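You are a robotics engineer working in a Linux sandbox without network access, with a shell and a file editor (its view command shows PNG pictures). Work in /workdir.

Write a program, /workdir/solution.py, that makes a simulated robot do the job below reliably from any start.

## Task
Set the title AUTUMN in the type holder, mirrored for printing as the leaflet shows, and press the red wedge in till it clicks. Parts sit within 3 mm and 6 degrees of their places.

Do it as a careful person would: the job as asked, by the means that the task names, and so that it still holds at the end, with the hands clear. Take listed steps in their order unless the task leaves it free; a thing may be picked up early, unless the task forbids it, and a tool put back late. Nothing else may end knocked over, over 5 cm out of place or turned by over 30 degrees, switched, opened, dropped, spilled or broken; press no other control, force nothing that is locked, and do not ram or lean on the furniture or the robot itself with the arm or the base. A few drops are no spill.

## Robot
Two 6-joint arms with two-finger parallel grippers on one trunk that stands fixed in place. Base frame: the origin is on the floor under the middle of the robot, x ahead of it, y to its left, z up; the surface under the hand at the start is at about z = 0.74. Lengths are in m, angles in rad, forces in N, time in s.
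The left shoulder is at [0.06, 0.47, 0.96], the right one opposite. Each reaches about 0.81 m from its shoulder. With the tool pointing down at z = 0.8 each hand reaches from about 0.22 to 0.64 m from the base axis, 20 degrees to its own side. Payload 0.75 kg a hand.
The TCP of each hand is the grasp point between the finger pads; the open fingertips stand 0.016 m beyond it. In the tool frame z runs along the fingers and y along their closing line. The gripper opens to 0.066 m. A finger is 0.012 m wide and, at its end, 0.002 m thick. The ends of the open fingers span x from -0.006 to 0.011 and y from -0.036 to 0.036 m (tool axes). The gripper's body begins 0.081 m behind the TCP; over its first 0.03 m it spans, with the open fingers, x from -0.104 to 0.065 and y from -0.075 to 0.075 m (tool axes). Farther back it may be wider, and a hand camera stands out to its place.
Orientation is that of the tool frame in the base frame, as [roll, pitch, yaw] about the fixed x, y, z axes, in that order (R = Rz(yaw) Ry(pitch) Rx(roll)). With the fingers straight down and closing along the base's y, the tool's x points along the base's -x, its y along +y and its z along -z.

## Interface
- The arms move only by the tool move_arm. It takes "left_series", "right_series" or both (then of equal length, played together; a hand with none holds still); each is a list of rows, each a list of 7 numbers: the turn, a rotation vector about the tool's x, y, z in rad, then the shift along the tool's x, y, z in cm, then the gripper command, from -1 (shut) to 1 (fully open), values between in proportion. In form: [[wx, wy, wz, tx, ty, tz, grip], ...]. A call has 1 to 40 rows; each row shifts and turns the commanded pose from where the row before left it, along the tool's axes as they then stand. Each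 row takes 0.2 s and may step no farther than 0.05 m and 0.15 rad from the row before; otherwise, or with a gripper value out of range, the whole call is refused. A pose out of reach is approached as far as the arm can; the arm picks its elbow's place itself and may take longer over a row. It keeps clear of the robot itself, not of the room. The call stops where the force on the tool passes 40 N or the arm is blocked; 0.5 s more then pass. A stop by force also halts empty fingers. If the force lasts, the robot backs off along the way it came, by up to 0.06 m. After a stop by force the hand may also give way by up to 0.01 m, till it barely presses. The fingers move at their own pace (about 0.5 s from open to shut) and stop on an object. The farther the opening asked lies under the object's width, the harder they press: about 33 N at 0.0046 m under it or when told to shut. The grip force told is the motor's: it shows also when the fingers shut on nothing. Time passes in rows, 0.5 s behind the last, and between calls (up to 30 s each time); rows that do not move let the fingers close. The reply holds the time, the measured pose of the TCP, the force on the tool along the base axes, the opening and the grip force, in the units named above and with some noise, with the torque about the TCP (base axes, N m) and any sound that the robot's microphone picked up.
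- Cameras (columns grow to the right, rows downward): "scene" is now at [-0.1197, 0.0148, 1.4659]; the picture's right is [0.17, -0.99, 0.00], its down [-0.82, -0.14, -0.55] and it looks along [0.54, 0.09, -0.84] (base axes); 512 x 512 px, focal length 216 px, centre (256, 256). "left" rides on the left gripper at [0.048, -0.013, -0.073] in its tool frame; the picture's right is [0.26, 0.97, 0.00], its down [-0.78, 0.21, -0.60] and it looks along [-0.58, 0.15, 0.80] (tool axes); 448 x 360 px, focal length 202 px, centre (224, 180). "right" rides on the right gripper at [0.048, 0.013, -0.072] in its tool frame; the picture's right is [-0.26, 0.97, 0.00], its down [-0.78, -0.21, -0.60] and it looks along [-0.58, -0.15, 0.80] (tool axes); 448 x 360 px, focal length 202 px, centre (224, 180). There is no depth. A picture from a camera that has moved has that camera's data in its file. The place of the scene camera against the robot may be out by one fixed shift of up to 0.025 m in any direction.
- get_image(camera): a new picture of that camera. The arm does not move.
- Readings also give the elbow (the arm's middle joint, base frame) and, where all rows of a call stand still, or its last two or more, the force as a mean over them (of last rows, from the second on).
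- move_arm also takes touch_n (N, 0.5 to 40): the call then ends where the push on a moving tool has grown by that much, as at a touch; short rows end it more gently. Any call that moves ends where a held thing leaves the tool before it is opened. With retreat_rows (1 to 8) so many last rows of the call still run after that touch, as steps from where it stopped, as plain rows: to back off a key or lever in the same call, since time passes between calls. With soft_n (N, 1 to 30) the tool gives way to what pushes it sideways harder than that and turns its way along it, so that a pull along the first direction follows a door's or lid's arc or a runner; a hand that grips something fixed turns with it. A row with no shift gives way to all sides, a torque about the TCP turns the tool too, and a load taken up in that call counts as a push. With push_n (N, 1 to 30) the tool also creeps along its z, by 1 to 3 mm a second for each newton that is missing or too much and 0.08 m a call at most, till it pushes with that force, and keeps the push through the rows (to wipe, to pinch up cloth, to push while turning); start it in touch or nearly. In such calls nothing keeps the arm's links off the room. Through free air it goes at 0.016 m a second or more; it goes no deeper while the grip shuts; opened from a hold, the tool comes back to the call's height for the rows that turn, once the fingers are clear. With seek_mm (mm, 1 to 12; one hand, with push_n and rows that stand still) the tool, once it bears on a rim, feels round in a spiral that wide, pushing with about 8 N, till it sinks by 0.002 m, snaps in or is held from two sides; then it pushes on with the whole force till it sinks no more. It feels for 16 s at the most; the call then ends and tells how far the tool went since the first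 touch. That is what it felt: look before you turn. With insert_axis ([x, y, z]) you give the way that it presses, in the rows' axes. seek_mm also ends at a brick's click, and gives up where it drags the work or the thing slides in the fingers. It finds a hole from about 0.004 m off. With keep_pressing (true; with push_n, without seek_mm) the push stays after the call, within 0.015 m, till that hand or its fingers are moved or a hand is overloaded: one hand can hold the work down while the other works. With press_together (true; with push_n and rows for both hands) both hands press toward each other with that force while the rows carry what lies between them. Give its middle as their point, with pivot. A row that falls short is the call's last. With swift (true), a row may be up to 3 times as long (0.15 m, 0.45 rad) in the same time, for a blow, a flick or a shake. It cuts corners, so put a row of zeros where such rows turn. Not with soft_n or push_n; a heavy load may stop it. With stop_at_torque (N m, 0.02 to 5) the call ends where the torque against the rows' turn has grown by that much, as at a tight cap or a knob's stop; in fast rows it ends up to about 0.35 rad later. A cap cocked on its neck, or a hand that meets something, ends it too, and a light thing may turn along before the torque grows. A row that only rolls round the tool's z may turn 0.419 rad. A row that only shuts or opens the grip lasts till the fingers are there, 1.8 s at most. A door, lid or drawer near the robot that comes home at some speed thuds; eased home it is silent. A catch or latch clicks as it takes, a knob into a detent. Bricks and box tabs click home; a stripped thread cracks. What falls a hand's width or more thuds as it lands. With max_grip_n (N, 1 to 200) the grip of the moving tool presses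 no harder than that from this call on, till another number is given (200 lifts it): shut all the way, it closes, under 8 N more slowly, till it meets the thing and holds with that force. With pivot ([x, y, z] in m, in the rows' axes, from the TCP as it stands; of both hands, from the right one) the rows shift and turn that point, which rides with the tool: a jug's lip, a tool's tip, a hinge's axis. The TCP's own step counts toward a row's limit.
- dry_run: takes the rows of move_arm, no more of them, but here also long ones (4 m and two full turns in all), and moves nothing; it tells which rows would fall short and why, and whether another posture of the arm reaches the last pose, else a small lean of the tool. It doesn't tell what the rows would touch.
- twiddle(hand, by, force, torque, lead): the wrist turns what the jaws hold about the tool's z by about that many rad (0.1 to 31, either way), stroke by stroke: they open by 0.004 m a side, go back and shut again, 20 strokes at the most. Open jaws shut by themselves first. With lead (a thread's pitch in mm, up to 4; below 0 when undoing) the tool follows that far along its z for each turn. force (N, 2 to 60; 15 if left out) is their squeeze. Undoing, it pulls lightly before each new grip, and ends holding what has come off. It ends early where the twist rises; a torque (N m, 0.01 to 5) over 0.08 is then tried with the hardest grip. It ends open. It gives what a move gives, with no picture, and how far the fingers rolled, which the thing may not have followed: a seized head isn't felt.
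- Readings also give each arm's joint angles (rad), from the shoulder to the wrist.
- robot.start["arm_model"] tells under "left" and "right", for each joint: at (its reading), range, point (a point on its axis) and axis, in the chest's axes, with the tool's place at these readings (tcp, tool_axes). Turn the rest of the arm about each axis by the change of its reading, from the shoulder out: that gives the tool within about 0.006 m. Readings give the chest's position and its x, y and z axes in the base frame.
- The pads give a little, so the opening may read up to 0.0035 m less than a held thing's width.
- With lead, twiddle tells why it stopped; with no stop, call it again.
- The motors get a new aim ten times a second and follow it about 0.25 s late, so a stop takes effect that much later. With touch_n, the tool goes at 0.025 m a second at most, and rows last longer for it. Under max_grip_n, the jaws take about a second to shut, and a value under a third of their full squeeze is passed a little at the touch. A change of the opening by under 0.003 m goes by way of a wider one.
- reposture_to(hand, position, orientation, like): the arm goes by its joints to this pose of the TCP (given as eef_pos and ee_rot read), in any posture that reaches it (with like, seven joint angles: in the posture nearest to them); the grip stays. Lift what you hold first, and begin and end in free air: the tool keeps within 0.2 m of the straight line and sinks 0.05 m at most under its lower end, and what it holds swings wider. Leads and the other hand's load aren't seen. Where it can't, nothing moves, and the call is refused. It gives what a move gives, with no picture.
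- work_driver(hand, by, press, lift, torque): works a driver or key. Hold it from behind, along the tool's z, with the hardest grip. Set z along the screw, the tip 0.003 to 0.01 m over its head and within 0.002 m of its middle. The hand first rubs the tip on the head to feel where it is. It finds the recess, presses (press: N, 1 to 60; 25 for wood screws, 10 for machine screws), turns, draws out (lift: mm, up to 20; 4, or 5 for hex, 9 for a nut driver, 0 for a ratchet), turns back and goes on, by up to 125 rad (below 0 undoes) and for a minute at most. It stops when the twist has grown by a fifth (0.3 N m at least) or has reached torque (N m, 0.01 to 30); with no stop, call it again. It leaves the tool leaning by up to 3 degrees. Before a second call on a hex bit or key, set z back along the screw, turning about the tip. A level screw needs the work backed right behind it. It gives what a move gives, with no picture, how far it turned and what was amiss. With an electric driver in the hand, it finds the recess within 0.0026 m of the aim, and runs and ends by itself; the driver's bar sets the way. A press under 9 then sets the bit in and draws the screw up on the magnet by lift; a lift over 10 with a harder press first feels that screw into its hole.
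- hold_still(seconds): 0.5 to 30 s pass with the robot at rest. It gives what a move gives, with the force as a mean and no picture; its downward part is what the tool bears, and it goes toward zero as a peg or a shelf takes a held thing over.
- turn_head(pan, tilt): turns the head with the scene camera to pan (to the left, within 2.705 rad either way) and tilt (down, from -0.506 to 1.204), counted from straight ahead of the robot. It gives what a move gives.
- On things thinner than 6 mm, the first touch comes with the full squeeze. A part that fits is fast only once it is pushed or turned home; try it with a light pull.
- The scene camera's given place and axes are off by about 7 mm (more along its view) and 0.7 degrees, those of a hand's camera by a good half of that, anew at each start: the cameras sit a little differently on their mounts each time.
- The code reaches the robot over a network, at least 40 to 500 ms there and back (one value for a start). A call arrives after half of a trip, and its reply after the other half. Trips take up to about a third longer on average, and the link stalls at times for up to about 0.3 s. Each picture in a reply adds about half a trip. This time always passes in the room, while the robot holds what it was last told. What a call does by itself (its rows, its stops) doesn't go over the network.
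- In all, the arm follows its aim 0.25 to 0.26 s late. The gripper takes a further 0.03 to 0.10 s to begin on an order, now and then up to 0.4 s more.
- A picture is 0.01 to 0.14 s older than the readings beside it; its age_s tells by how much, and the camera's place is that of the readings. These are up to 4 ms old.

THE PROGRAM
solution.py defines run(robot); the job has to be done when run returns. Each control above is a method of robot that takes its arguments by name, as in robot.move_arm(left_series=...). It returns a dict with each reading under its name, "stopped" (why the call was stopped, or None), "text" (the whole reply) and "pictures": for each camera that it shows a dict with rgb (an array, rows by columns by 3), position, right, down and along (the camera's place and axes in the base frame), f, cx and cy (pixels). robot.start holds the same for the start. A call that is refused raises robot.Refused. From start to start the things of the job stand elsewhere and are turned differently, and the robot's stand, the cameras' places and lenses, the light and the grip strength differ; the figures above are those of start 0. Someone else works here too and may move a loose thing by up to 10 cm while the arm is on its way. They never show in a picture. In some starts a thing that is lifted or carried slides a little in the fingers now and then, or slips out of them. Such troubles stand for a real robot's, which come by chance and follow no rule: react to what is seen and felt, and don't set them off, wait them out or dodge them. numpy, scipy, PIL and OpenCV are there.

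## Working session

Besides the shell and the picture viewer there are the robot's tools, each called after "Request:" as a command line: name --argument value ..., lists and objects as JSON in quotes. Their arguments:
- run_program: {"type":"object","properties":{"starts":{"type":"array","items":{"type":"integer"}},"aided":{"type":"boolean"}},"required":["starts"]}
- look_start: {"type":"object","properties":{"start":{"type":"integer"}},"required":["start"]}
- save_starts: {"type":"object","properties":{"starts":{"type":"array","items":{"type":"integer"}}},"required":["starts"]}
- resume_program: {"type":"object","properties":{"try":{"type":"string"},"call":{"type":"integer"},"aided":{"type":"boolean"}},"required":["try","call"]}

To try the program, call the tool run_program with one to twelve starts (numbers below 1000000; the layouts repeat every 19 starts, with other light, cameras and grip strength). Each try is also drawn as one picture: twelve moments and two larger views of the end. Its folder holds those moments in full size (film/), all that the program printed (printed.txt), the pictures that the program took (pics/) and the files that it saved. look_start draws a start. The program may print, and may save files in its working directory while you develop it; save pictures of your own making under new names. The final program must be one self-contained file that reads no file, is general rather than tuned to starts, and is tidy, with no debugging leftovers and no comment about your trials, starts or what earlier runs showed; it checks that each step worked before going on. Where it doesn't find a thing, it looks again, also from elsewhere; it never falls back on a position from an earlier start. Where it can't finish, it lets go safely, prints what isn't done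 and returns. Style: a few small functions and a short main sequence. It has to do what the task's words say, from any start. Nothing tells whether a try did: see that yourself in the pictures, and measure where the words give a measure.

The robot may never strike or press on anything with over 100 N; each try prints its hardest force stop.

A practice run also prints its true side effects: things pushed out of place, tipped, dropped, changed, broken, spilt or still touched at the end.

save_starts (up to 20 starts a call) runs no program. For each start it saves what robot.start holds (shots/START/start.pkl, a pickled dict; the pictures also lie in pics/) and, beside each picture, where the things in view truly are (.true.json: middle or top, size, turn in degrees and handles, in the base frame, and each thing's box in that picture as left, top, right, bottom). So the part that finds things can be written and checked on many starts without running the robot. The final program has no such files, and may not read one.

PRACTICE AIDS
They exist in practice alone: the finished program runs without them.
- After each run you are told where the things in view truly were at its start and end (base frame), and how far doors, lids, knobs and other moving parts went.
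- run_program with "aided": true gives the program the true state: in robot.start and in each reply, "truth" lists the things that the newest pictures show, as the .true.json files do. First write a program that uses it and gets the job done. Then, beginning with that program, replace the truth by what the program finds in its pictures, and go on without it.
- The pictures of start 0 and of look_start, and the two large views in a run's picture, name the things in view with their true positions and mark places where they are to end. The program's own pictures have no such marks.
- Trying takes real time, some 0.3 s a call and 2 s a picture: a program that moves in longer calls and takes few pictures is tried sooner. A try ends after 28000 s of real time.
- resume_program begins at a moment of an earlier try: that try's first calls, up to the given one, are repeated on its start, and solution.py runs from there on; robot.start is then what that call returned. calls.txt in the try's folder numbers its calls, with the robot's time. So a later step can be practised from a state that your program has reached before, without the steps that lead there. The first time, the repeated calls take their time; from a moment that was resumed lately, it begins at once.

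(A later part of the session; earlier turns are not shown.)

```bash
cd /workdir && ls && wc -l src/p*.py && cat src/p1*.py src/p2*.py src/p3*.py
```

```text
__pycache__
dev
pics
runs
shots
solution.py
src
src_bak1
src_bak2
start0
   85 src/p1_geometry.py
   96 src/p2_shapes.py
  192 src/p3_vision.py
   80 src/p4_belief.py
  135 src/p5_arm.py
  241 src/p6_world.py
   98 src/p7_room.py
  116 src/p8_moves.py
  312 src/p9_work.py
 1355 total
"""Sets the title AUTUMN, mirrored, in the type holder and presses the wedge in till it clicks.

The hand cameras measure every thing by its edges, and one Kalman filter keeps the things' poses
together with the errors of the arms' readings. Poses are 4 x 4 matrices, in metres and radians.
"""
import copy
import itertools
from collections import namedtuple

import cv2
import numpy as np
from numpy.linalg import inv, norm
from scipy.spatial.transform import Rotation

MM, DEG = 1e-3, np.pi / 180
TABLE = 0.74
TITLE = "AUTUMN"


# ---------------------------------------------------------------- geometry

def pose(shift=(0, 0, 0), turn=(0, 0, 0)):
    T = np.eye(4)
    T[:3, :3], T[:3, 3] = cv2.Rodrigues(np.array(turn, float))[0], shift
    return T


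def roll(angle):
    return pose(turn=(angle, 0, 0))


def pitch(angle):
    return pose(turn=(0, angle, 0))


def yaw(angle):
    return pose(turn=(0, 0, angle))


def gap(A, B):
    """Shift and turn that lead from pose A to pose B, in A's axes."""
    D = inv(A) @ B
    return np.r_[D[:3, 3], cv2.Rodrigues(D[:3, :3])[0].ravel()]


def apply(T, points):
    return np.asarray(points) @ T[:3, :3].T + T[:3, 3]


def grid(*axes):
    return np.stack(np.meshgrid(*axes, indexing="ij"), -1).reshape(-1, len(axes)).astype(float)


def spread(mm, deg):
    """Standard deviations of a pose, from millimetres and degrees."""
    return np.r_[np.ones(3) * mm * MM, np.ones(3) * deg * DEG]


# ---------------------------------------------------------------- the arms' kinematics

SIGN = {"left": -1, "right": 1}
UPPER_ARM, FOREARM, HAND, CRANK = 0.30594, 0.3, 0.1998, 0.1974


def shoulder(side):
    return np.array([0.06, -0.47 * SIGN[side], 0.96])


def forward(side, q):
    s = SIGN[side]
    elbow = pose(shoulder(side), (0, 0, s * q[0])) @ pitch(q[1] + CRANK) @ pose((0, 0, UPPER_ARM), (0, q[2] - CRANK, 0))
    return elbow @ pose((0, 0, FOREARM), (0, 0, s * q[3])) @ pitch(q[4]) @ pose((0, 0, HAND), (0, 0, s * q[5]))


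def inverse(side, T):
    """Joint angles for a tool pose; the elbow comes out straight where the pose is too far."""
    s, wrist = SIGN[side], T[:3, 3] - HAND * T[:3, 2] - shoulder(side)
    bend = np.arccos(np.clip((wrist @ wrist - UPPER_ARM ** 2 - FOREARM ** 2) / (2 * UPPER_ARM * FOREARM), -1, 1))
    swing = np.arctan2(wrist[1], wrist[0])
    lift = np.arccos(wrist[2] / norm(wrist)) - np.arctan2(FOREARM * np.sin(bend), UPPER_ARM + FOREARM * np.cos(bend))
    W = (yaw(swing) @ pitch(lift + bend)).T @ T
    return np.array([s * swing, lift - CRANK, bend + CRANK, s * np.arctan2(W[1, 2], W[0, 2]),
                     np.arccos(np.clip(W[2, 2], -1, 1)), s * np.arctan2(W[2, 1], -W[2, 0])])


# ---------------------------------------------------------------- shapes (given in mm)

WIDTH = dict(A=25, U=23, T=21, M=31, N=27, W=35, V=19, wedge=14)
DEPTH, BODY, TYPE_HIGH, WEDGE_HIGH = 30, 21, 23, 19.5
LEDGE, FLOOR, RAIL_TOP, RAIL_IN, RAIL_OUT, STOP, END = 14, 15, 23.3, 15.9, 23.1, 83.7, 97
WEDGE_PROFILE = [-4.4, 0, 4.4, 0, 7, 6, 7, WEDGE_HIGH, -7, WEDGE_HIGH, -7, 6]
GLYPHS = dict(
    A=[[-2, 12.6, 1.8, 12.6, 9.6, -10.5, 11.4, -10.7, 11.4, -12.5, 4.6, -12.5, 4.6, -10.7, 6.9, -10.3, 5, -4.2, -2.2, -4.2,
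        -3.9, -10.3, -1.4, -10.7, -1.4, -12.5, -10.6, -12.5, -10.6, -10.7, -8.7, -10.2], [1.3, 7.2, -1.2, -1.9, 4.1, -1.9]],
    U=[[-10, 12.5, -3, 12.5, -3, 10.6, -5.2, 10.2, -5.2, -5, -3.8, -8, -1, -9.2, 2, -8, 3.3, -5, 3.3, 10.2, 0.6, 10.6, 0.6, 12.5,
        10.3, 12.5, 10.3, 10.6, 8.4, 10.2, 8.4, -5, 6.5, -9.7, 3.5, -11.9, 0, -12.5, -3.5, -11.7, -6, -9.3, -7.5, -5, -7.5, 10.2, -10, 10.6]],
    T=[[-9.2, 12.5, 9.2, 12.5, 9.2, 5.2, 7.4, 5.2, 6.6, 9.7, 2.4, 9.7, 2.4, -10.1, 5.3, -10.6, 5.3, -12.5, -5.3, -12.5, -5.3, -10.6,
        -2.4, -10.1, -2.4, 9.7, -6.6, 9.7, -7.4, 5.2, -9.2, 5.2]],
    M=[[-14.2, 12.5, -6, 12.5, 0.2, -2.5, 5.7, 12.5, 14, 12.5, 14, 10.6, 11.2, 10, 11.2, -10, 14, -10.6, 14, -12.5, 6, -12.5, 6, -10.6,
        8.8, -10, 8.8, 6, 2, -12.5, 0.3, -12.5, -6.4, 5.8, -6.4, -10, -3.5, -10.6, -3.5, -12.5, -14.2, -12.5, -14.2, -10.6, -11.7, -10,
        -11.7, 10, -14.2, 10.6]],
    N=[[-12, 12.5, -3.5, 12.5, -3.5, 10.6, -6.3, 10, -6.3, -1.7, 4.5, 12.5, 12.2, 12.5, 12.2, 10.6, 9.1, 10, 9.1, -10, 12.2, -10.6,
        12.2, -12.5, 3.7, -12.5, 3.7, -10.6, 6.4, -10, 6.3, 6.2, -6.3, -12.5, -8.9, -12.5, -8.9, 10, -12, 10.6]],
    W=[[-16.1, 12.5, -8.4, 12.5, -8.4, 10.6, -11.2, 10, -7.9, -2, -2.9, 10.4, -0.6, 10.4, 4.7, -2, 8.8, 10, 6.2, 10.6, 6.2, 12.5,
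        16.1, 12.5, 16.1, 10.6, 14.2, 10, 7.2, -12.5, 4.8, -12.5, -0.4, 1.8, -5.4, -12.5, -7.8, -12.5, -14, 10, -16.1, 10.6]],
    V=[[-8, 12.5, -3.4, 12.5, -3.4, 10.6, -4.5, 10, -1.2, -3, 2.5, 10, 1.2, 10.6, 1.2, 12.5, 8, 12.5, 8, 10.6, 6.8, 10, 0.9, -12.5,
        -0.9, -12.5, -6.7, 10, -8, 10.6]])

# Mixes of red, green and blue that are greater inside an outline than outside; GREY: either way.
WARM, RED, INK, DARK, GREY = (0.7, 0, -0.7), (0.4, -0.8, 0.4), (-0.7, 0, 0.7), (-0.08, -0.08, -0.08), (0, 0, 0)

# edges: per short piece its two ends, the normals of its two faces and its tint. solids: boxes that hide things.
Shape = namedtuple("Shape", "edges solids corners glyph")


def edge(a, b, normal, other_normal, tint, length=4):
    ends = np.linspace(a, b, int(np.ceil(norm(np.subtract(b, a)) / length)) + 1) * MM
    return [(p, q, normal, other_normal, tint) for p, q in zip(ends, ends[1:])]


def prism(outline, low, high, tint, length=4):
    """Edge pieces of an upright prism whose outline runs clockwise."""
    points, pieces = np.reshape(outline, (-1, 2)).astype(float), []
    normals = [np.array([a[1] - b[1], b[0] - a[0], 0]) / norm(b - a) for a, b in zip(points, np.roll(points, -1, 0))]
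    for i, (a, b) in enumerate(zip(points, np.roll(points, -1, 0))):
        if norm(b - a) > 2:
            pieces += edge([*a, high], [*b, high], normals[i], (0, 0, 1), tint, length)
            pieces += edge([*a, low], [*b, low], normals[i], (0, 0, -1), tint, length)
        if high - low > 5:
            pieces += edge([*a, low], [*a, high], normals[i], normals[i - 1], tint, length)
    return pieces


def box(x, y, z, tint, length=4):
    return prism([x[0], y[0], x[0], y[1], x[1], y[1], x[1], y[0]], *z, tint, length)


def block_shape(letter):
    body = ((-WIDTH[letter] / 2, WIDTH[letter] / 2), (-DEPTH / 2, DEPTH / 2), (0, BODY))
    edges = box(*body, WARM) + [piece for line in GLYPHS[letter] for piece in prism(line, BODY, TYPE_HIGH, INK)]
    glyph = [[np.c_[np.reshape(line, (-1, 2)), np.full(len(line) // 2, z)] * MM for line in GLYPHS[letter]] for z in (BODY, TYPE_HIGH)]
    return Shape(np.array(edges), np.array([body]) * MM, grid(*body) * MM, glyph)


def wedge_shape():
    profile = np.reshape(WEDGE_PROFILE, (-1, 2))[::-1]
    edges = np.array(prism(profile, -14.5, 14.5, RED))
    edges[:, :4] = apply(roll(np.pi / 2), edges[:, :4])
    corners = np.array([(x, y, z) for x, z in profile for y in (-14.5, 14.5)])
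    return Shape(edges, np.array([((-7, 7), (-14.5, 14.5), (0, WEDGE_HIGH))]) * MM, corners * MM, [])


def holder_shape():
    parts = [((-END, END), (-29.6, 29.6), (0, LEDGE), GREY), ((STOP, END), (-RAIL_IN, RAIL_IN), (LEDGE, 26), WARM),
             ((-END, END), (RAIL_IN, RAIL_OUT), (LEDGE, RAIL_TOP), GREY), ((-END, -STOP), (-RAIL_IN, RAIL_IN), (LEDGE, 22.4), RED),
             ((-END, END), (-RAIL_OUT, -RAIL_IN), (LEDGE, RAIL_TOP), GREY)]
    edges = np.array([piece for part in parts for piece in box(*part, 8 if part[3] is GREY else 4)])
    off_table = edges[:, :2, 2].max(1) > 0
    return Shape(edges[off_table], np.array([part[:3] for part in parts]) * MM, grid((-END, END), (-30, 30), (0, 27)) * MM, [])


FINGER_BACK, FINGER_FRONT = ((-2.9, 0.1, 15), (-18.9, 4.5, -30)), ((7, 3.2, 15), (12.7, 14.3, -12))


def finger_points(points, opening, sign):
    """Points of one finger, given outward from its pad, in the tool's frame (mm)."""
    return (np.array(points, float) + (0, opening / MM / 2, 0)) * (1, sign, 1)


def fingers_shape(opening):
    """The lines where the fingers stand out against the table, as the hand's camera sees them."""
    edges = []
    for s in (-1, 1):
        for line, outward in ((FINGER_BACK, (0, -s, 0)), (FINGER_FRONT, (0, 0.3 * s, 1)), (((-1.4, 0, 16), (5.5, 0, 16)), (0, -s, 1))):
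            edges += edge(*finger_points(line, opening, s), outward, (0, 0, 0), DARK)
    return Shape(np.array(edges), [], None, [])


SHAPES = {**{letter: block_shape(letter) for letter in GLYPHS}, "wedge": wedge_shape(), "holder": holder_shape()}


# ---------------------------------------------------------------- measuring in one picture

Fit = namedtuple("Fit", "pose rows misses matched count")
WINDOW, PLAY = 48, 8


class View:
    """A hand camera's picture, balanced to grey, with its colour classes. Poses here are in the camera's frame."""

    def __init__(self, picture):
        rgb = picture["rgb"].astype(np.float32)
        pixels = rgb.reshape(-1, 3)[::7] + 1
        pale = pixels[np.ptp(pixels, axis=1) < 0.25 * pixels.max(1)]
        pale = pale[pale.sum(1) >= 0.6 * np.percentile(pale.sum(1), 95)]
        self.rgb = rgb / np.median(pale / pale.mean(1, keepdims=True), axis=0) * (160 / np.median(pale))
        self.rgb = self.rgb.astype(np.float32)
        self.focal, self.centre = picture["f"], np.array([picture["cx"], picture["cy"]]) - 0.5
        r, g, b = cv2.GaussianBlur(self.rgb, (0, 0), 0.6).transpose(2, 0, 1)
        self.warmth, self.redness = (r - b) / (r + 15), (r - 2 * g + b) / (r + 15)
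        self.free = np.ones(rgb.shape[:2], np.uint8)
        relief = cv2.morphologyEx(g, cv2.MORPH_GRADIENT, np.ones((3, 3)))
        self.plain = (self.warmth < 0.16) & (g > 75) & (relief < 16)

    @property
    def bare(self):
        """The pixels that show an even, pale surface."""
        return self.plain * self.free

    def project(self, points):
        return points[..., :2] / np.maximum(points[..., 2:], 0.01) * self.focal + self.centre

    def sample(self, image, pixels):
        """Values of an image at these pixels, zero outside it."""
        u, v = np.round(pixels).astype(int).T
        inside = (u > 2) & (v > 2) & (u < image.shape[1] - 3) & (v < image.shape[0] - 3)
        return image[v * inside, u * inside] * inside

    def cover(self, points, margin):
        """Rules out the pixels behind the hull of these points."""
        hull = cv2.convexHull(np.round(self.project(points)).astype(np.int32))
        cv2.fillConvexPoly(self.free, hull, 0)
        cv2.polylines(self.free, [hull], True, 0, 2 * margin + 1)


def hidden(points, blockers):
    """Which points lie behind one of the (shape, pose) pairs."""
    behind = np.zeros(len(points), bool)
    for shape, T in blockers:
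        eye, local = inv(T)[:3, 3], apply(inv(T), points)
        for solid in shape.solids:
            passes = (solid + (0.1 * MM, -0.1 * MM) - local[..., None]) / (eye - local + 1e-12)[..., None]
            behind |= np.maximum(passes.min(2).max(1), 0) < np.minimum(passes.max(2).min(1), 1)
    return behind


def visible_edges(view, shape, T, blockers, masked):
    """The edge pieces that should show, and whether each lies on an outline or is a crease."""
    edges = shape.edges
    middle = edges[:, :2].mean(1)
    front = np.einsum("nfk,nk->nf", edges[:, 2:4], inv(T)[:3, 3] - middle) > 0
    outline = (front[:, 0] != front[:, 1]) | ~edges[:, 3].any(1)
    keep = outline | (front.all(1) & (edges[:, 4, 0] >= 0))
    ends = apply(T, edges[:, :2])
    pixels = view.project(ends)
    keep &= (ends[..., 2].min(1) > 0.025) & (norm(pixels[:, 0] - pixels[:, 1], axis=1) > 1.2)
    keep &= view.sample(view.free if masked else np.ones_like(view.free), pixels.mean(1)) > 0
    keep[keep] = ~hidden(ends[keep].reshape(-1, 3), blockers + [(shape, T)]).reshape(-1, 2).any(1)
    return edges[keep], outline[keep]


def find_edges(view, edges, outline, T, radius):
    """Looks across each piece for its step in colour: gives normals, the steps' places along them, and weights."""
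    ends = view.project(apply(T, edges[:, :2]))
    along, middle = ends[:, 1] - ends[:, 0], ends.mean(1)
    normal = along[:, ::-1] * (1, -1) / norm(along, axis=1, keepdims=True)
    outside = view.project(apply(T, edges[:, :2].mean(1) + MM * edges[:, 2:4].sum(1))) - middle
    normal *= np.where((outside * normal).sum(1, keepdims=True) < 0, -1, 1)
    offsets = np.arange(-2 * radius - 3, 2 * radius + 4) / 2
    xy = middle[:, None, None] + normal[:, None, None] * offsets[:, None, None] + along[:, None, None] * np.linspace(-0.35, 0.35, 4)[:, None]
    strip = cv2.remap(view.rgb, xy.reshape(len(edges), -1, 2).astype(np.float32), None, cv2.INTER_CUBIC, borderMode=cv2.BORDER_REPLICATE)
    profile = strip.reshape(len(edges), len(offsets), -1, 3).mean(2)
    fall = profile[:, :-2] - profile[:, 2:]
    signed = outline & edges[:, 4].any(1)
    contrast, coloured = np.abs(fall.mean(2)), edges[:, 4].sum(1, keepdims=True) > -0.1
    step = np.where(signed[:, None], np.einsum("nok,nk->no", fall, edges[:, 4]) + 0.3 * contrast * coloured, contrast)
    before, here, after = step[:, :-2], step[:, 1:-1], step[:, 2:]
    merit = np.minimum(here, 25) * (here >= before) * (here > after) * np.exp(-(offsets[2:-2] / radius) ** 2)
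    best = np.arange(len(edges)), merit.argmax(1)
    offset = offsets[2:-2][best[1]] + 0.25 * (before - after)[best] / np.minimum((before - 2 * here + after)[best], -1e-6)
    weight = np.minimum(here[best] / 12, 1) * (merit[best] > 2) * np.where(outline | ~edges[:, 4].any(1), 1, 0.4)
    return normal, (middle * normal).sum(1) + np.where(weight > 0, offset, 0), weight


def fit_edges(view, shape, guess, doubt, blockers, radii, masked=True):
    """Moves a shape from a guess (with that covariance) onto its edges in the picture."""
    T, stiffness = guess, inv(doubt)
    edges, outline = visible_edges(view, shape, T, blockers, masked)
    for n, radius in enumerate(radii):
        if n == len(radii) - 2:
            edges, outline = visible_edges(view, shape, T, blockers, masked)
        if len(edges) < 8:
            return Fit(guess, None, None, 0, 0)
        normal, place, weight = find_edges(view, edges, outline, T, radius)
        middle = edges[:, :2].mean(1)
        for scale in (radius / 2, radius / 3, radius / 4):
            points = apply(T, middle)
            miss = place - (view.project(points) * normal).sum(1)
            pull = np.c_[normal, -(normal * points[:, :2]).sum(1) / points[:, 2]] * view.focal / points[:, 2:] @ T[:3, :3]
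            trust = weight / np.sqrt(1 + (miss / scale) ** 2) / (0.3 + scale)
            rows, misses = np.c_[pull, np.cross(middle, pull)] * trust[:, None], miss * trust
            change = np.linalg.solve(rows.T @ rows + stiffness, rows.T @ misses - stiffness @ gap(guess, T))
            T = T @ pose(change[:3], change[3:])
    Q, R = np.linalg.qr(rows)
    # Edges along a direction say nothing of a slip that way, so the share that is matched is the worse of x's and y's.
    sharp = outline | ~edges[:, 4].any(1)
    say = (pull[:, :2] ** 2 / (np.square(pull).sum(1, keepdims=True) + 1e-9) + 0.02) * sharp[:, None]
    matched = ((weight > 0) & (np.abs(miss) < 0.9)) @ say / (say.sum(0) + 1e-9)
    return Fit(T, R, Q.T @ (misses - rows @ change), matched.min(), sharp.sum())


def best_fit(view, shape, guess, doubt, blockers, masked=True):
    """Fits from the guess and, unless that is plainly right, from beside it: parallel edges can mislead."""
    doubt = doubt + np.diag(spread(0.7, 0.5) ** 2)
    best = fit_edges(view, shape, guess, doubt, blockers, (5, 4, 3, 2, 2), masked)
    for axis in (1, 0) if masked else (2, 0, 1):
        sigma, way = np.sqrt(doubt[axis, axis]), np.eye(3)[axis]
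        if best.count >= 10 and (best.matched < 0.8 or sigma > 1.2 * MM):
            starts = [best.pose @ pose(way * (gap(best.pose, guess)[axis] + k * max(1.1 * sigma, 2 * MM))) for k in (-2, -1, 1, 2)]
            fits = [best] + [fit_edges(view, shape, start, doubt, blockers, (5, 4, 3, 2, 2), masked) for start in starts]
            best = max(fits, key=lambda fit: fit.matched - 0.01 * gap(guess, fit.pose) @ inv(doubt) @ gap(guess, fit.pose))
    return best


def tint_of(view, kind):
    return view.redness if kind == "wedge" else view.warmth * (view.redness < 0.3)


def evidence(tint, faintest=0.4):
    """From +1 where a pixel has a part's tint to -1 where it hasn't, measured against the strongest tint nearby."""
    return np.clip((tint / np.maximum(cv2.dilate(tint, np.ones((7, 7))), faintest) - 0.5) * 4, -1, 1)


def sketch(shape, T, to_window):
    """For each pixel of a small window, its shares of the part's sides, its top and its letter."""
    def pixels(points):
        return np.round((to_window(apply(T, points)) * 3 + 1) * 16).astype(np.int32)

    canvas = np.zeros((3 * WINDOW, 3 * WINDOW, 3), np.uint8)
    cv2.fillConvexPoly(canvas, cv2.convexHull(pixels(shape.corners)), (255, 0, 0), shift=4)
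    cv2.fillConvexPoly(canvas, cv2.convexHull(pixels(shape.corners[shape.corners[:, 2] > 0.015])), (0, 255, 0), shift=4)
    for layer in shape.glyph:
        cv2.fillPoly(canvas, [pixels(line) for line in layer], (0, 0, 255), shift=4)
    return cv2.resize(canvas, (WINDOW, WINDOW), interpolation=cv2.INTER_AREA).astype(np.float32) / 255


def match_sketches(view, guesses, usable):
    """Slides each (kind, pose) guess over one spot of the picture: gives (gain, kind, pose), the best first."""
    kind, T = guesses[0]
    centre = apply(T, SHAPES[kind].corners.mean(0))
    zoom = WINDOW / 0.054 * centre[2] ** 2 / view.focal / norm(centre)
    corner = view.project(centre) * zoom - WINDOW / 2
    shift = np.float32([[zoom, 0, PLAY - corner[0]], [0, zoom, PLAY - corner[1]]])
    tint, red, weight = (cv2.warpAffine(image.astype(np.float32), shift, (WINDOW + 2 * PLAY,) * 2)
                         for image in (tint_of(view, kind), view.rgb[..., 0], usable))
    colour = evidence(tint, 0.3)
    light = np.clip((red / np.percentile(np.r_[red[colour * weight > 0], 1], 85) - 0.7) / 0.15, -1, 1)
    ink = -light * np.where(light < 0, 1, np.maximum(colour, 0.3))
    seen = np.dstack([colour, np.minimum(colour, light), ink]).astype(np.float32) * weight[..., None]
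    found = []
    for kind, T in guesses:
        drawn = sketch(SHAPES[kind], T, lambda points: view.project(points) * zoom - corner)
        _, gain, _, best = cv2.minMaxLoc(cv2.matchTemplate(seen, drawn, cv2.TM_CCORR))
        found.append((gain, kind, pose(np.r_[np.subtract(best, PLAY) / zoom * centre[2] / view.focal, 0]) @ T))
    return sorted(found, key=lambda entry: -entry[0])


def read_off(view, guesses, usable, blockers):
    """Picks, of many (kind, pose) guesses for one spot, the one that both colours and edges bear out. Gives its kind and fit."""
    rough = [(kind, fit_edges(view, SHAPES[kind], T, np.diag(spread(3, (2, 2, 5)) ** 2), blockers, (3, 2, 2)))
             for _, kind, T in match_sketches(view, guesses, usable)[:5]]
    enough = max(fit.matched for _, fit in rough) - 0.1
    _, kind, T = match_sketches(view, [(kind, fit.pose) for kind, fit in rough if fit.matched >= enough], usable)[0]
    return kind, fit_edges(view, SHAPES[kind], T, np.diag(spread(3, 2) ** 2), blockers, (2, 2, 2))


def blobs(mask, smallest=25):
    """Middles and areas of the patches of a mask."""
    mask = cv2.morphologyEx(mask.astype(np.uint8), cv2.MORPH_CLOSE, np.ones((3, 3)))
    _, _, stats, middles = cv2.connectedComponentsWithStats(mask)
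    return [(middle, area) for middle, area in zip(middles[1:], stats[1:, 4]) if area >= smallest]
```

```bash
cd /workdir && cat src/p4*.py src/p5*.py
```

```text
# ---------------------------------------------------------------- what is known

class Belief:
    """A Kalman filter over small errors; each user owns some of its columns."""

    def __init__(self):
        self.x, self.P = np.zeros(0), np.zeros((0, 0))

    def add(self, sigma):
        cols = np.arange(len(sigma)) + len(self.x)
        self.x, self.P = np.pad(self.x, (0, len(sigma))), np.pad(self.P, (0, len(sigma)))
        self.blur(cols, sigma)
        return cols

    def blur(self, cols, sigma, keep=1.0):
        """Keeps that share of these errors and adds new doubt to them."""
        self.x[cols] *= keep
        self.P[cols] *= keep
        self.P[:, cols] *= keep
        self.P[cols, cols] += np.square(sigma)

    def expect(self, predict, cols):
        """A predicted pose, its slope in the errors, and its covariance."""
        T, slope = predict(), np.zeros((6, len(self.x)))
        for col in cols:
            self.x[col] += 1e-3
            slope[:, col] = gap(T, predict()) / 1e-3
            self.x[col] -= 1e-3
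        return T, slope, slope @ self.P @ slope.T

    def absorb(self, predict, cols, fit, sigma, gate=30):
        """Takes in a fitted pose, unless it is too far from the predicted one."""
        T, slope, doubt = self.expect(predict, cols)
        surprise = fit.rows @ gap(T, fit.pose) + fit.misses
        weight = inv(fit.rows @ (doubt + np.diag(sigma ** 2)) @ fit.rows.T + np.eye(6))
        if surprise @ weight @ surprise > gate:
            return False
        link = self.P @ (fit.rows @ slope).T
        self.x += link @ weight @ surprise
        self.P -= link @ weight @ link.T
        self.P = (self.P + self.P.T) / 2
        return True


ON_TABLE = spread((100, 100, 0.1), (0.1, 0.1, 30))


class Thing:
    """The holder or a part. It rides with its parent: an arm, the holder, or nothing."""

    def __init__(self, belief, kind, T):
        self.belief, self.kind, self.own = belief, kind, belief.add(np.zeros(6))
        self.clarity, self.seen, self.grip, self.steady = 0, False, None, False
        self.put(T, ON_TABLE)

    @property
    def shape(self):
        return SHAPES[self.kind]

    @property
    def cols(self):
        return np.r_[self.own, self.parent.cols] if self.parent else self.own

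    def put(self, T, sigma, parent=None):
        self.base, self.parent = T, parent
        self.belief.blur(self.own, sigma, keep=0)

    def local(self):
        error = self.belief.x[self.own]
        T = pose(turn=error[3:]) @ self.base
        T[:3, 3] = self.base[:3, 3] + error[:3]
        return T

    def pose(self):
        return self.parent.pose() @ self.local() if self.parent else self.local()

    def top(self):
        return apply(self.pose(), self.shape.corners)[:, 2].max() + (TYPE_HIGH - BODY) * MM * bool(self.shape.glyph)


# ---------------------------------------------------------------- an arm

class Setback(Exception):
    """A step didn't work: look again and begin it anew."""


WOBBLE = spread(0.7, 0.3)
ARM_ERRORS = np.r_[np.array([0.8, 0.6, 0.7, 2.8, 2.3, 2.3]) * DEG, spread(4, 0.1), spread(1.3, 0.3), WOBBLE]    # joints, base, tool
BACKLASH = np.array([4, 24, 7, 3, 3, 3]) / 1000
JOINT_RANGE = np.array([(-1.2, 2.4), (-1.5, 1.19), (0.35, 2.9), (-2.95, 2.95), (0.3, 2.1), (-2.95, 2.95)])


def camera_mount(side):
    s = SIGN[side]
    T = pose((0.0483, 0.013 * s, -0.0724))
    T[:3, :3] = Rotation.from_matrix([[-0.2558 * s, -0.776, -0.5767], [0.9667, -0.2053 * s, -0.1526 * s], [0, -0.5965, 0.8026]]).as_matrix()
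    return T


class Arm:
    """q holds the motors' angles and aim their command. A joint sticks while aim - q lies within its backlash round sag."""

    def __init__(self, robot, side, belief, sounds):
        self.robot, self.side, self.belief, self.sounds = robot, side, belief, sounds
        self.cols = belief.add(ARM_ERRORS)
        self.mount_cols = belief.add(spread((2.5, 2.5, 7), 0.4))
        self.nominal_mount, self.q, self.grip, self.parked, self.tried = camera_mount(side), None, 1.0, False, []
        self.read(robot.start)
        self.begin_anew()

    def begin_anew(self):
        """Takes the command to be where the arm stands, as it is at the start and after a stop."""
        self.aim, self.sag = self.q.copy(), np.zeros(6)

    def read(self, reply):
        """Takes the motors' angles, the opening, the force and the sounds from a reply."""
        T = pose(reply[self.side + "_eef_pos"], Rotation.from_euler("xyz", reply[self.side + "_ee_rot"]).as_rotvec())
        self.stand(inverse(self.side, T))
        self.opening, self.force = reply[self.side + "_grip_width"], np.array(reply[self.side + "_wrist_force"])
        self.sounds += [line for line in reply.get("text", "").split("\n") if "heard" in line]

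    def stand(self, q):
        """Takes on new angles. The farther they are from the old, the less the passing errors stay the same."""
        if self.q is not None:
            keep = np.exp(-norm(q - self.q) / 0.7)
            self.belief.blur(self.cols[-6:], WOBBLE * np.sqrt(1 - keep ** 2) + spread(0.05, 0.02), keep)
        self.q = q

    def pose(self, q=None):
        """Where the tool truly is at these motor angles."""
        e = self.belief.x[self.cols]
        tool = forward(self.side, (self.q if q is None else q) + e[:6])
        return pose(e[6:9], e[9:12]) @ tool @ pose(e[12:15] + e[18:21], e[15:18] + e[21:24])

    def angles(self, T):
        """The motor angles that truly bring the tool to a pose."""
        e = self.belief.x[self.cols]
        return inverse(self.side, inv(pose(e[6:9], e[9:12])) @ T @ inv(pose(e[12:15] + e[18:21], e[15:18] + e[21:24]))) - e[:6]

    def reserve(self, T):
        """How far the joints stay from their limits at a pose; below zero it is out of reach."""
        q = self.angles(T)
        return min((q - JOINT_RANGE[:, 0]).min(), (JOINT_RANGE[:, 1] - q).min())

    def mount(self):
        e = self.belief.x[self.mount_cols]
        return self.nominal_mount @ pose(e[:3], e[3:])

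    def camera(self, q=None):
        return self.pose(q) @ self.mount()

    def send(self, aims, pace=0.03):
        """Leads the command through these joint angles, at most `pace` metres a row, and eases into the last."""
        rows, T = [], forward(self.side, self.aim)
        for aim in aims:
            if aim is not aims[-1] and np.abs(aim - self.aim).max() < 0.004:
                continue
            count = max(norm(gap(T, forward(self.side, aim))[:3]) / pace, np.abs(aim - self.aim).sum() / 0.14)
            shares = np.linspace(0, 1, int(count) + 2)[1:]
            if aim is aims[-1] and count > 0.3:
                shares = np.r_[shares[:-1], 1 - shares[0] * np.array([0.4, 0.1, 0])]
            for share in shares:
                change = gap(T, forward(self.side, self.aim + share * (aim - self.aim)))
                rows.append([*change[3:].tolist(), *(100 * change[:3]).tolist(), self.grip])
                T = T @ pose(change[:3], change[3:])
            self.aim = aim
        rows = rows or [[0] * 6 + [self.grip]]
        for first in range(0, len(rows), 40):
            reply = self.robot.move_arm(**{self.side + "_series": rows[first:first + 40]})
            self.read(reply)
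            if reply["stopped"] or "out of reach" in reply["text"]:
                self.begin_anew()
                raise Setback(f"the {self.side} arm was stopped: {reply['stopped'] or 'out of reach'}")

    def take_up(self, aim, q, change):
        """How far the command must go before the joints begin on a change."""
        way = np.sign(change) * (np.abs(change) > 1e-4)
        return way * np.maximum(BACKLASH / 2 - way * (aim - q - self.sag), 0)

    def follow(self, path, pace=0.03):
        """Moves through these motor angles, taking up each joint's backlash as it turns round."""
        aims, stretch = [self.aim], np.zeros(6)
        for start, end in zip([self.q] + path, path):
            aims.append(aims[-1] + self.take_up(aims[-1], start, end - start))
            aims.append(aims[-1] + end - start)
            stretch = np.where(stretch * (end - start) < 0, 0, stretch) + end - start
        self.send(aims, pace)
        slid = np.sign(stretch) * (stretch + self.q - path[-1]) > 0.006
        self.sag = np.where(slid, self.aim - self.q - np.sign(stretch) * BACKLASH / 2, self.sag)

    def settle(self, target, point, tolerance, tries=6, force=12):
        """Creeps up on a pose of a point that rides with the tool, by the joints that promise most, unless it presses down too hard."""
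        for _ in range(tries):
            T = self.pose() @ point
            miss = gap(T, target) / tolerance
            if np.abs(miss).max() < 1 or self.force[2] > force and target[2, 3] < T[2, 3]:
                return
            slope = np.array([gap(T, self.pose(self.q + step) @ point) / tolerance for step in np.eye(6) * 1e-3]).T / 1e-3
            choices = []
            for joints in list(itertools.product((0, 1), repeat=6))[1:]:
                change = np.linalg.lstsq(slope * joints, miss, rcond=None)[0] * joints
                doubt = 0.08 * np.abs(self.take_up(self.aim, self.q, change)) + 0.03 * np.abs(change) + 0.001
                choices.append((np.square(slope @ change - miss).sum() + np.square(slope * joints * doubt).sum() / 2, change))
            self.follow([self.q + min(choices, key=lambda choice: choice[0])[1]], pace=0.008)

    def relax(self, sag):
        """Stops pressing: brings the command back to where it lay with the hand in free air."""
        self.sag = sag
        self.send([self.q + sag], pace=0.008)

    def set_opening(self, opening):
        self.grip = float(np.clip(opening / 0.033 - 1, -1, 1))
        self.send([])
```

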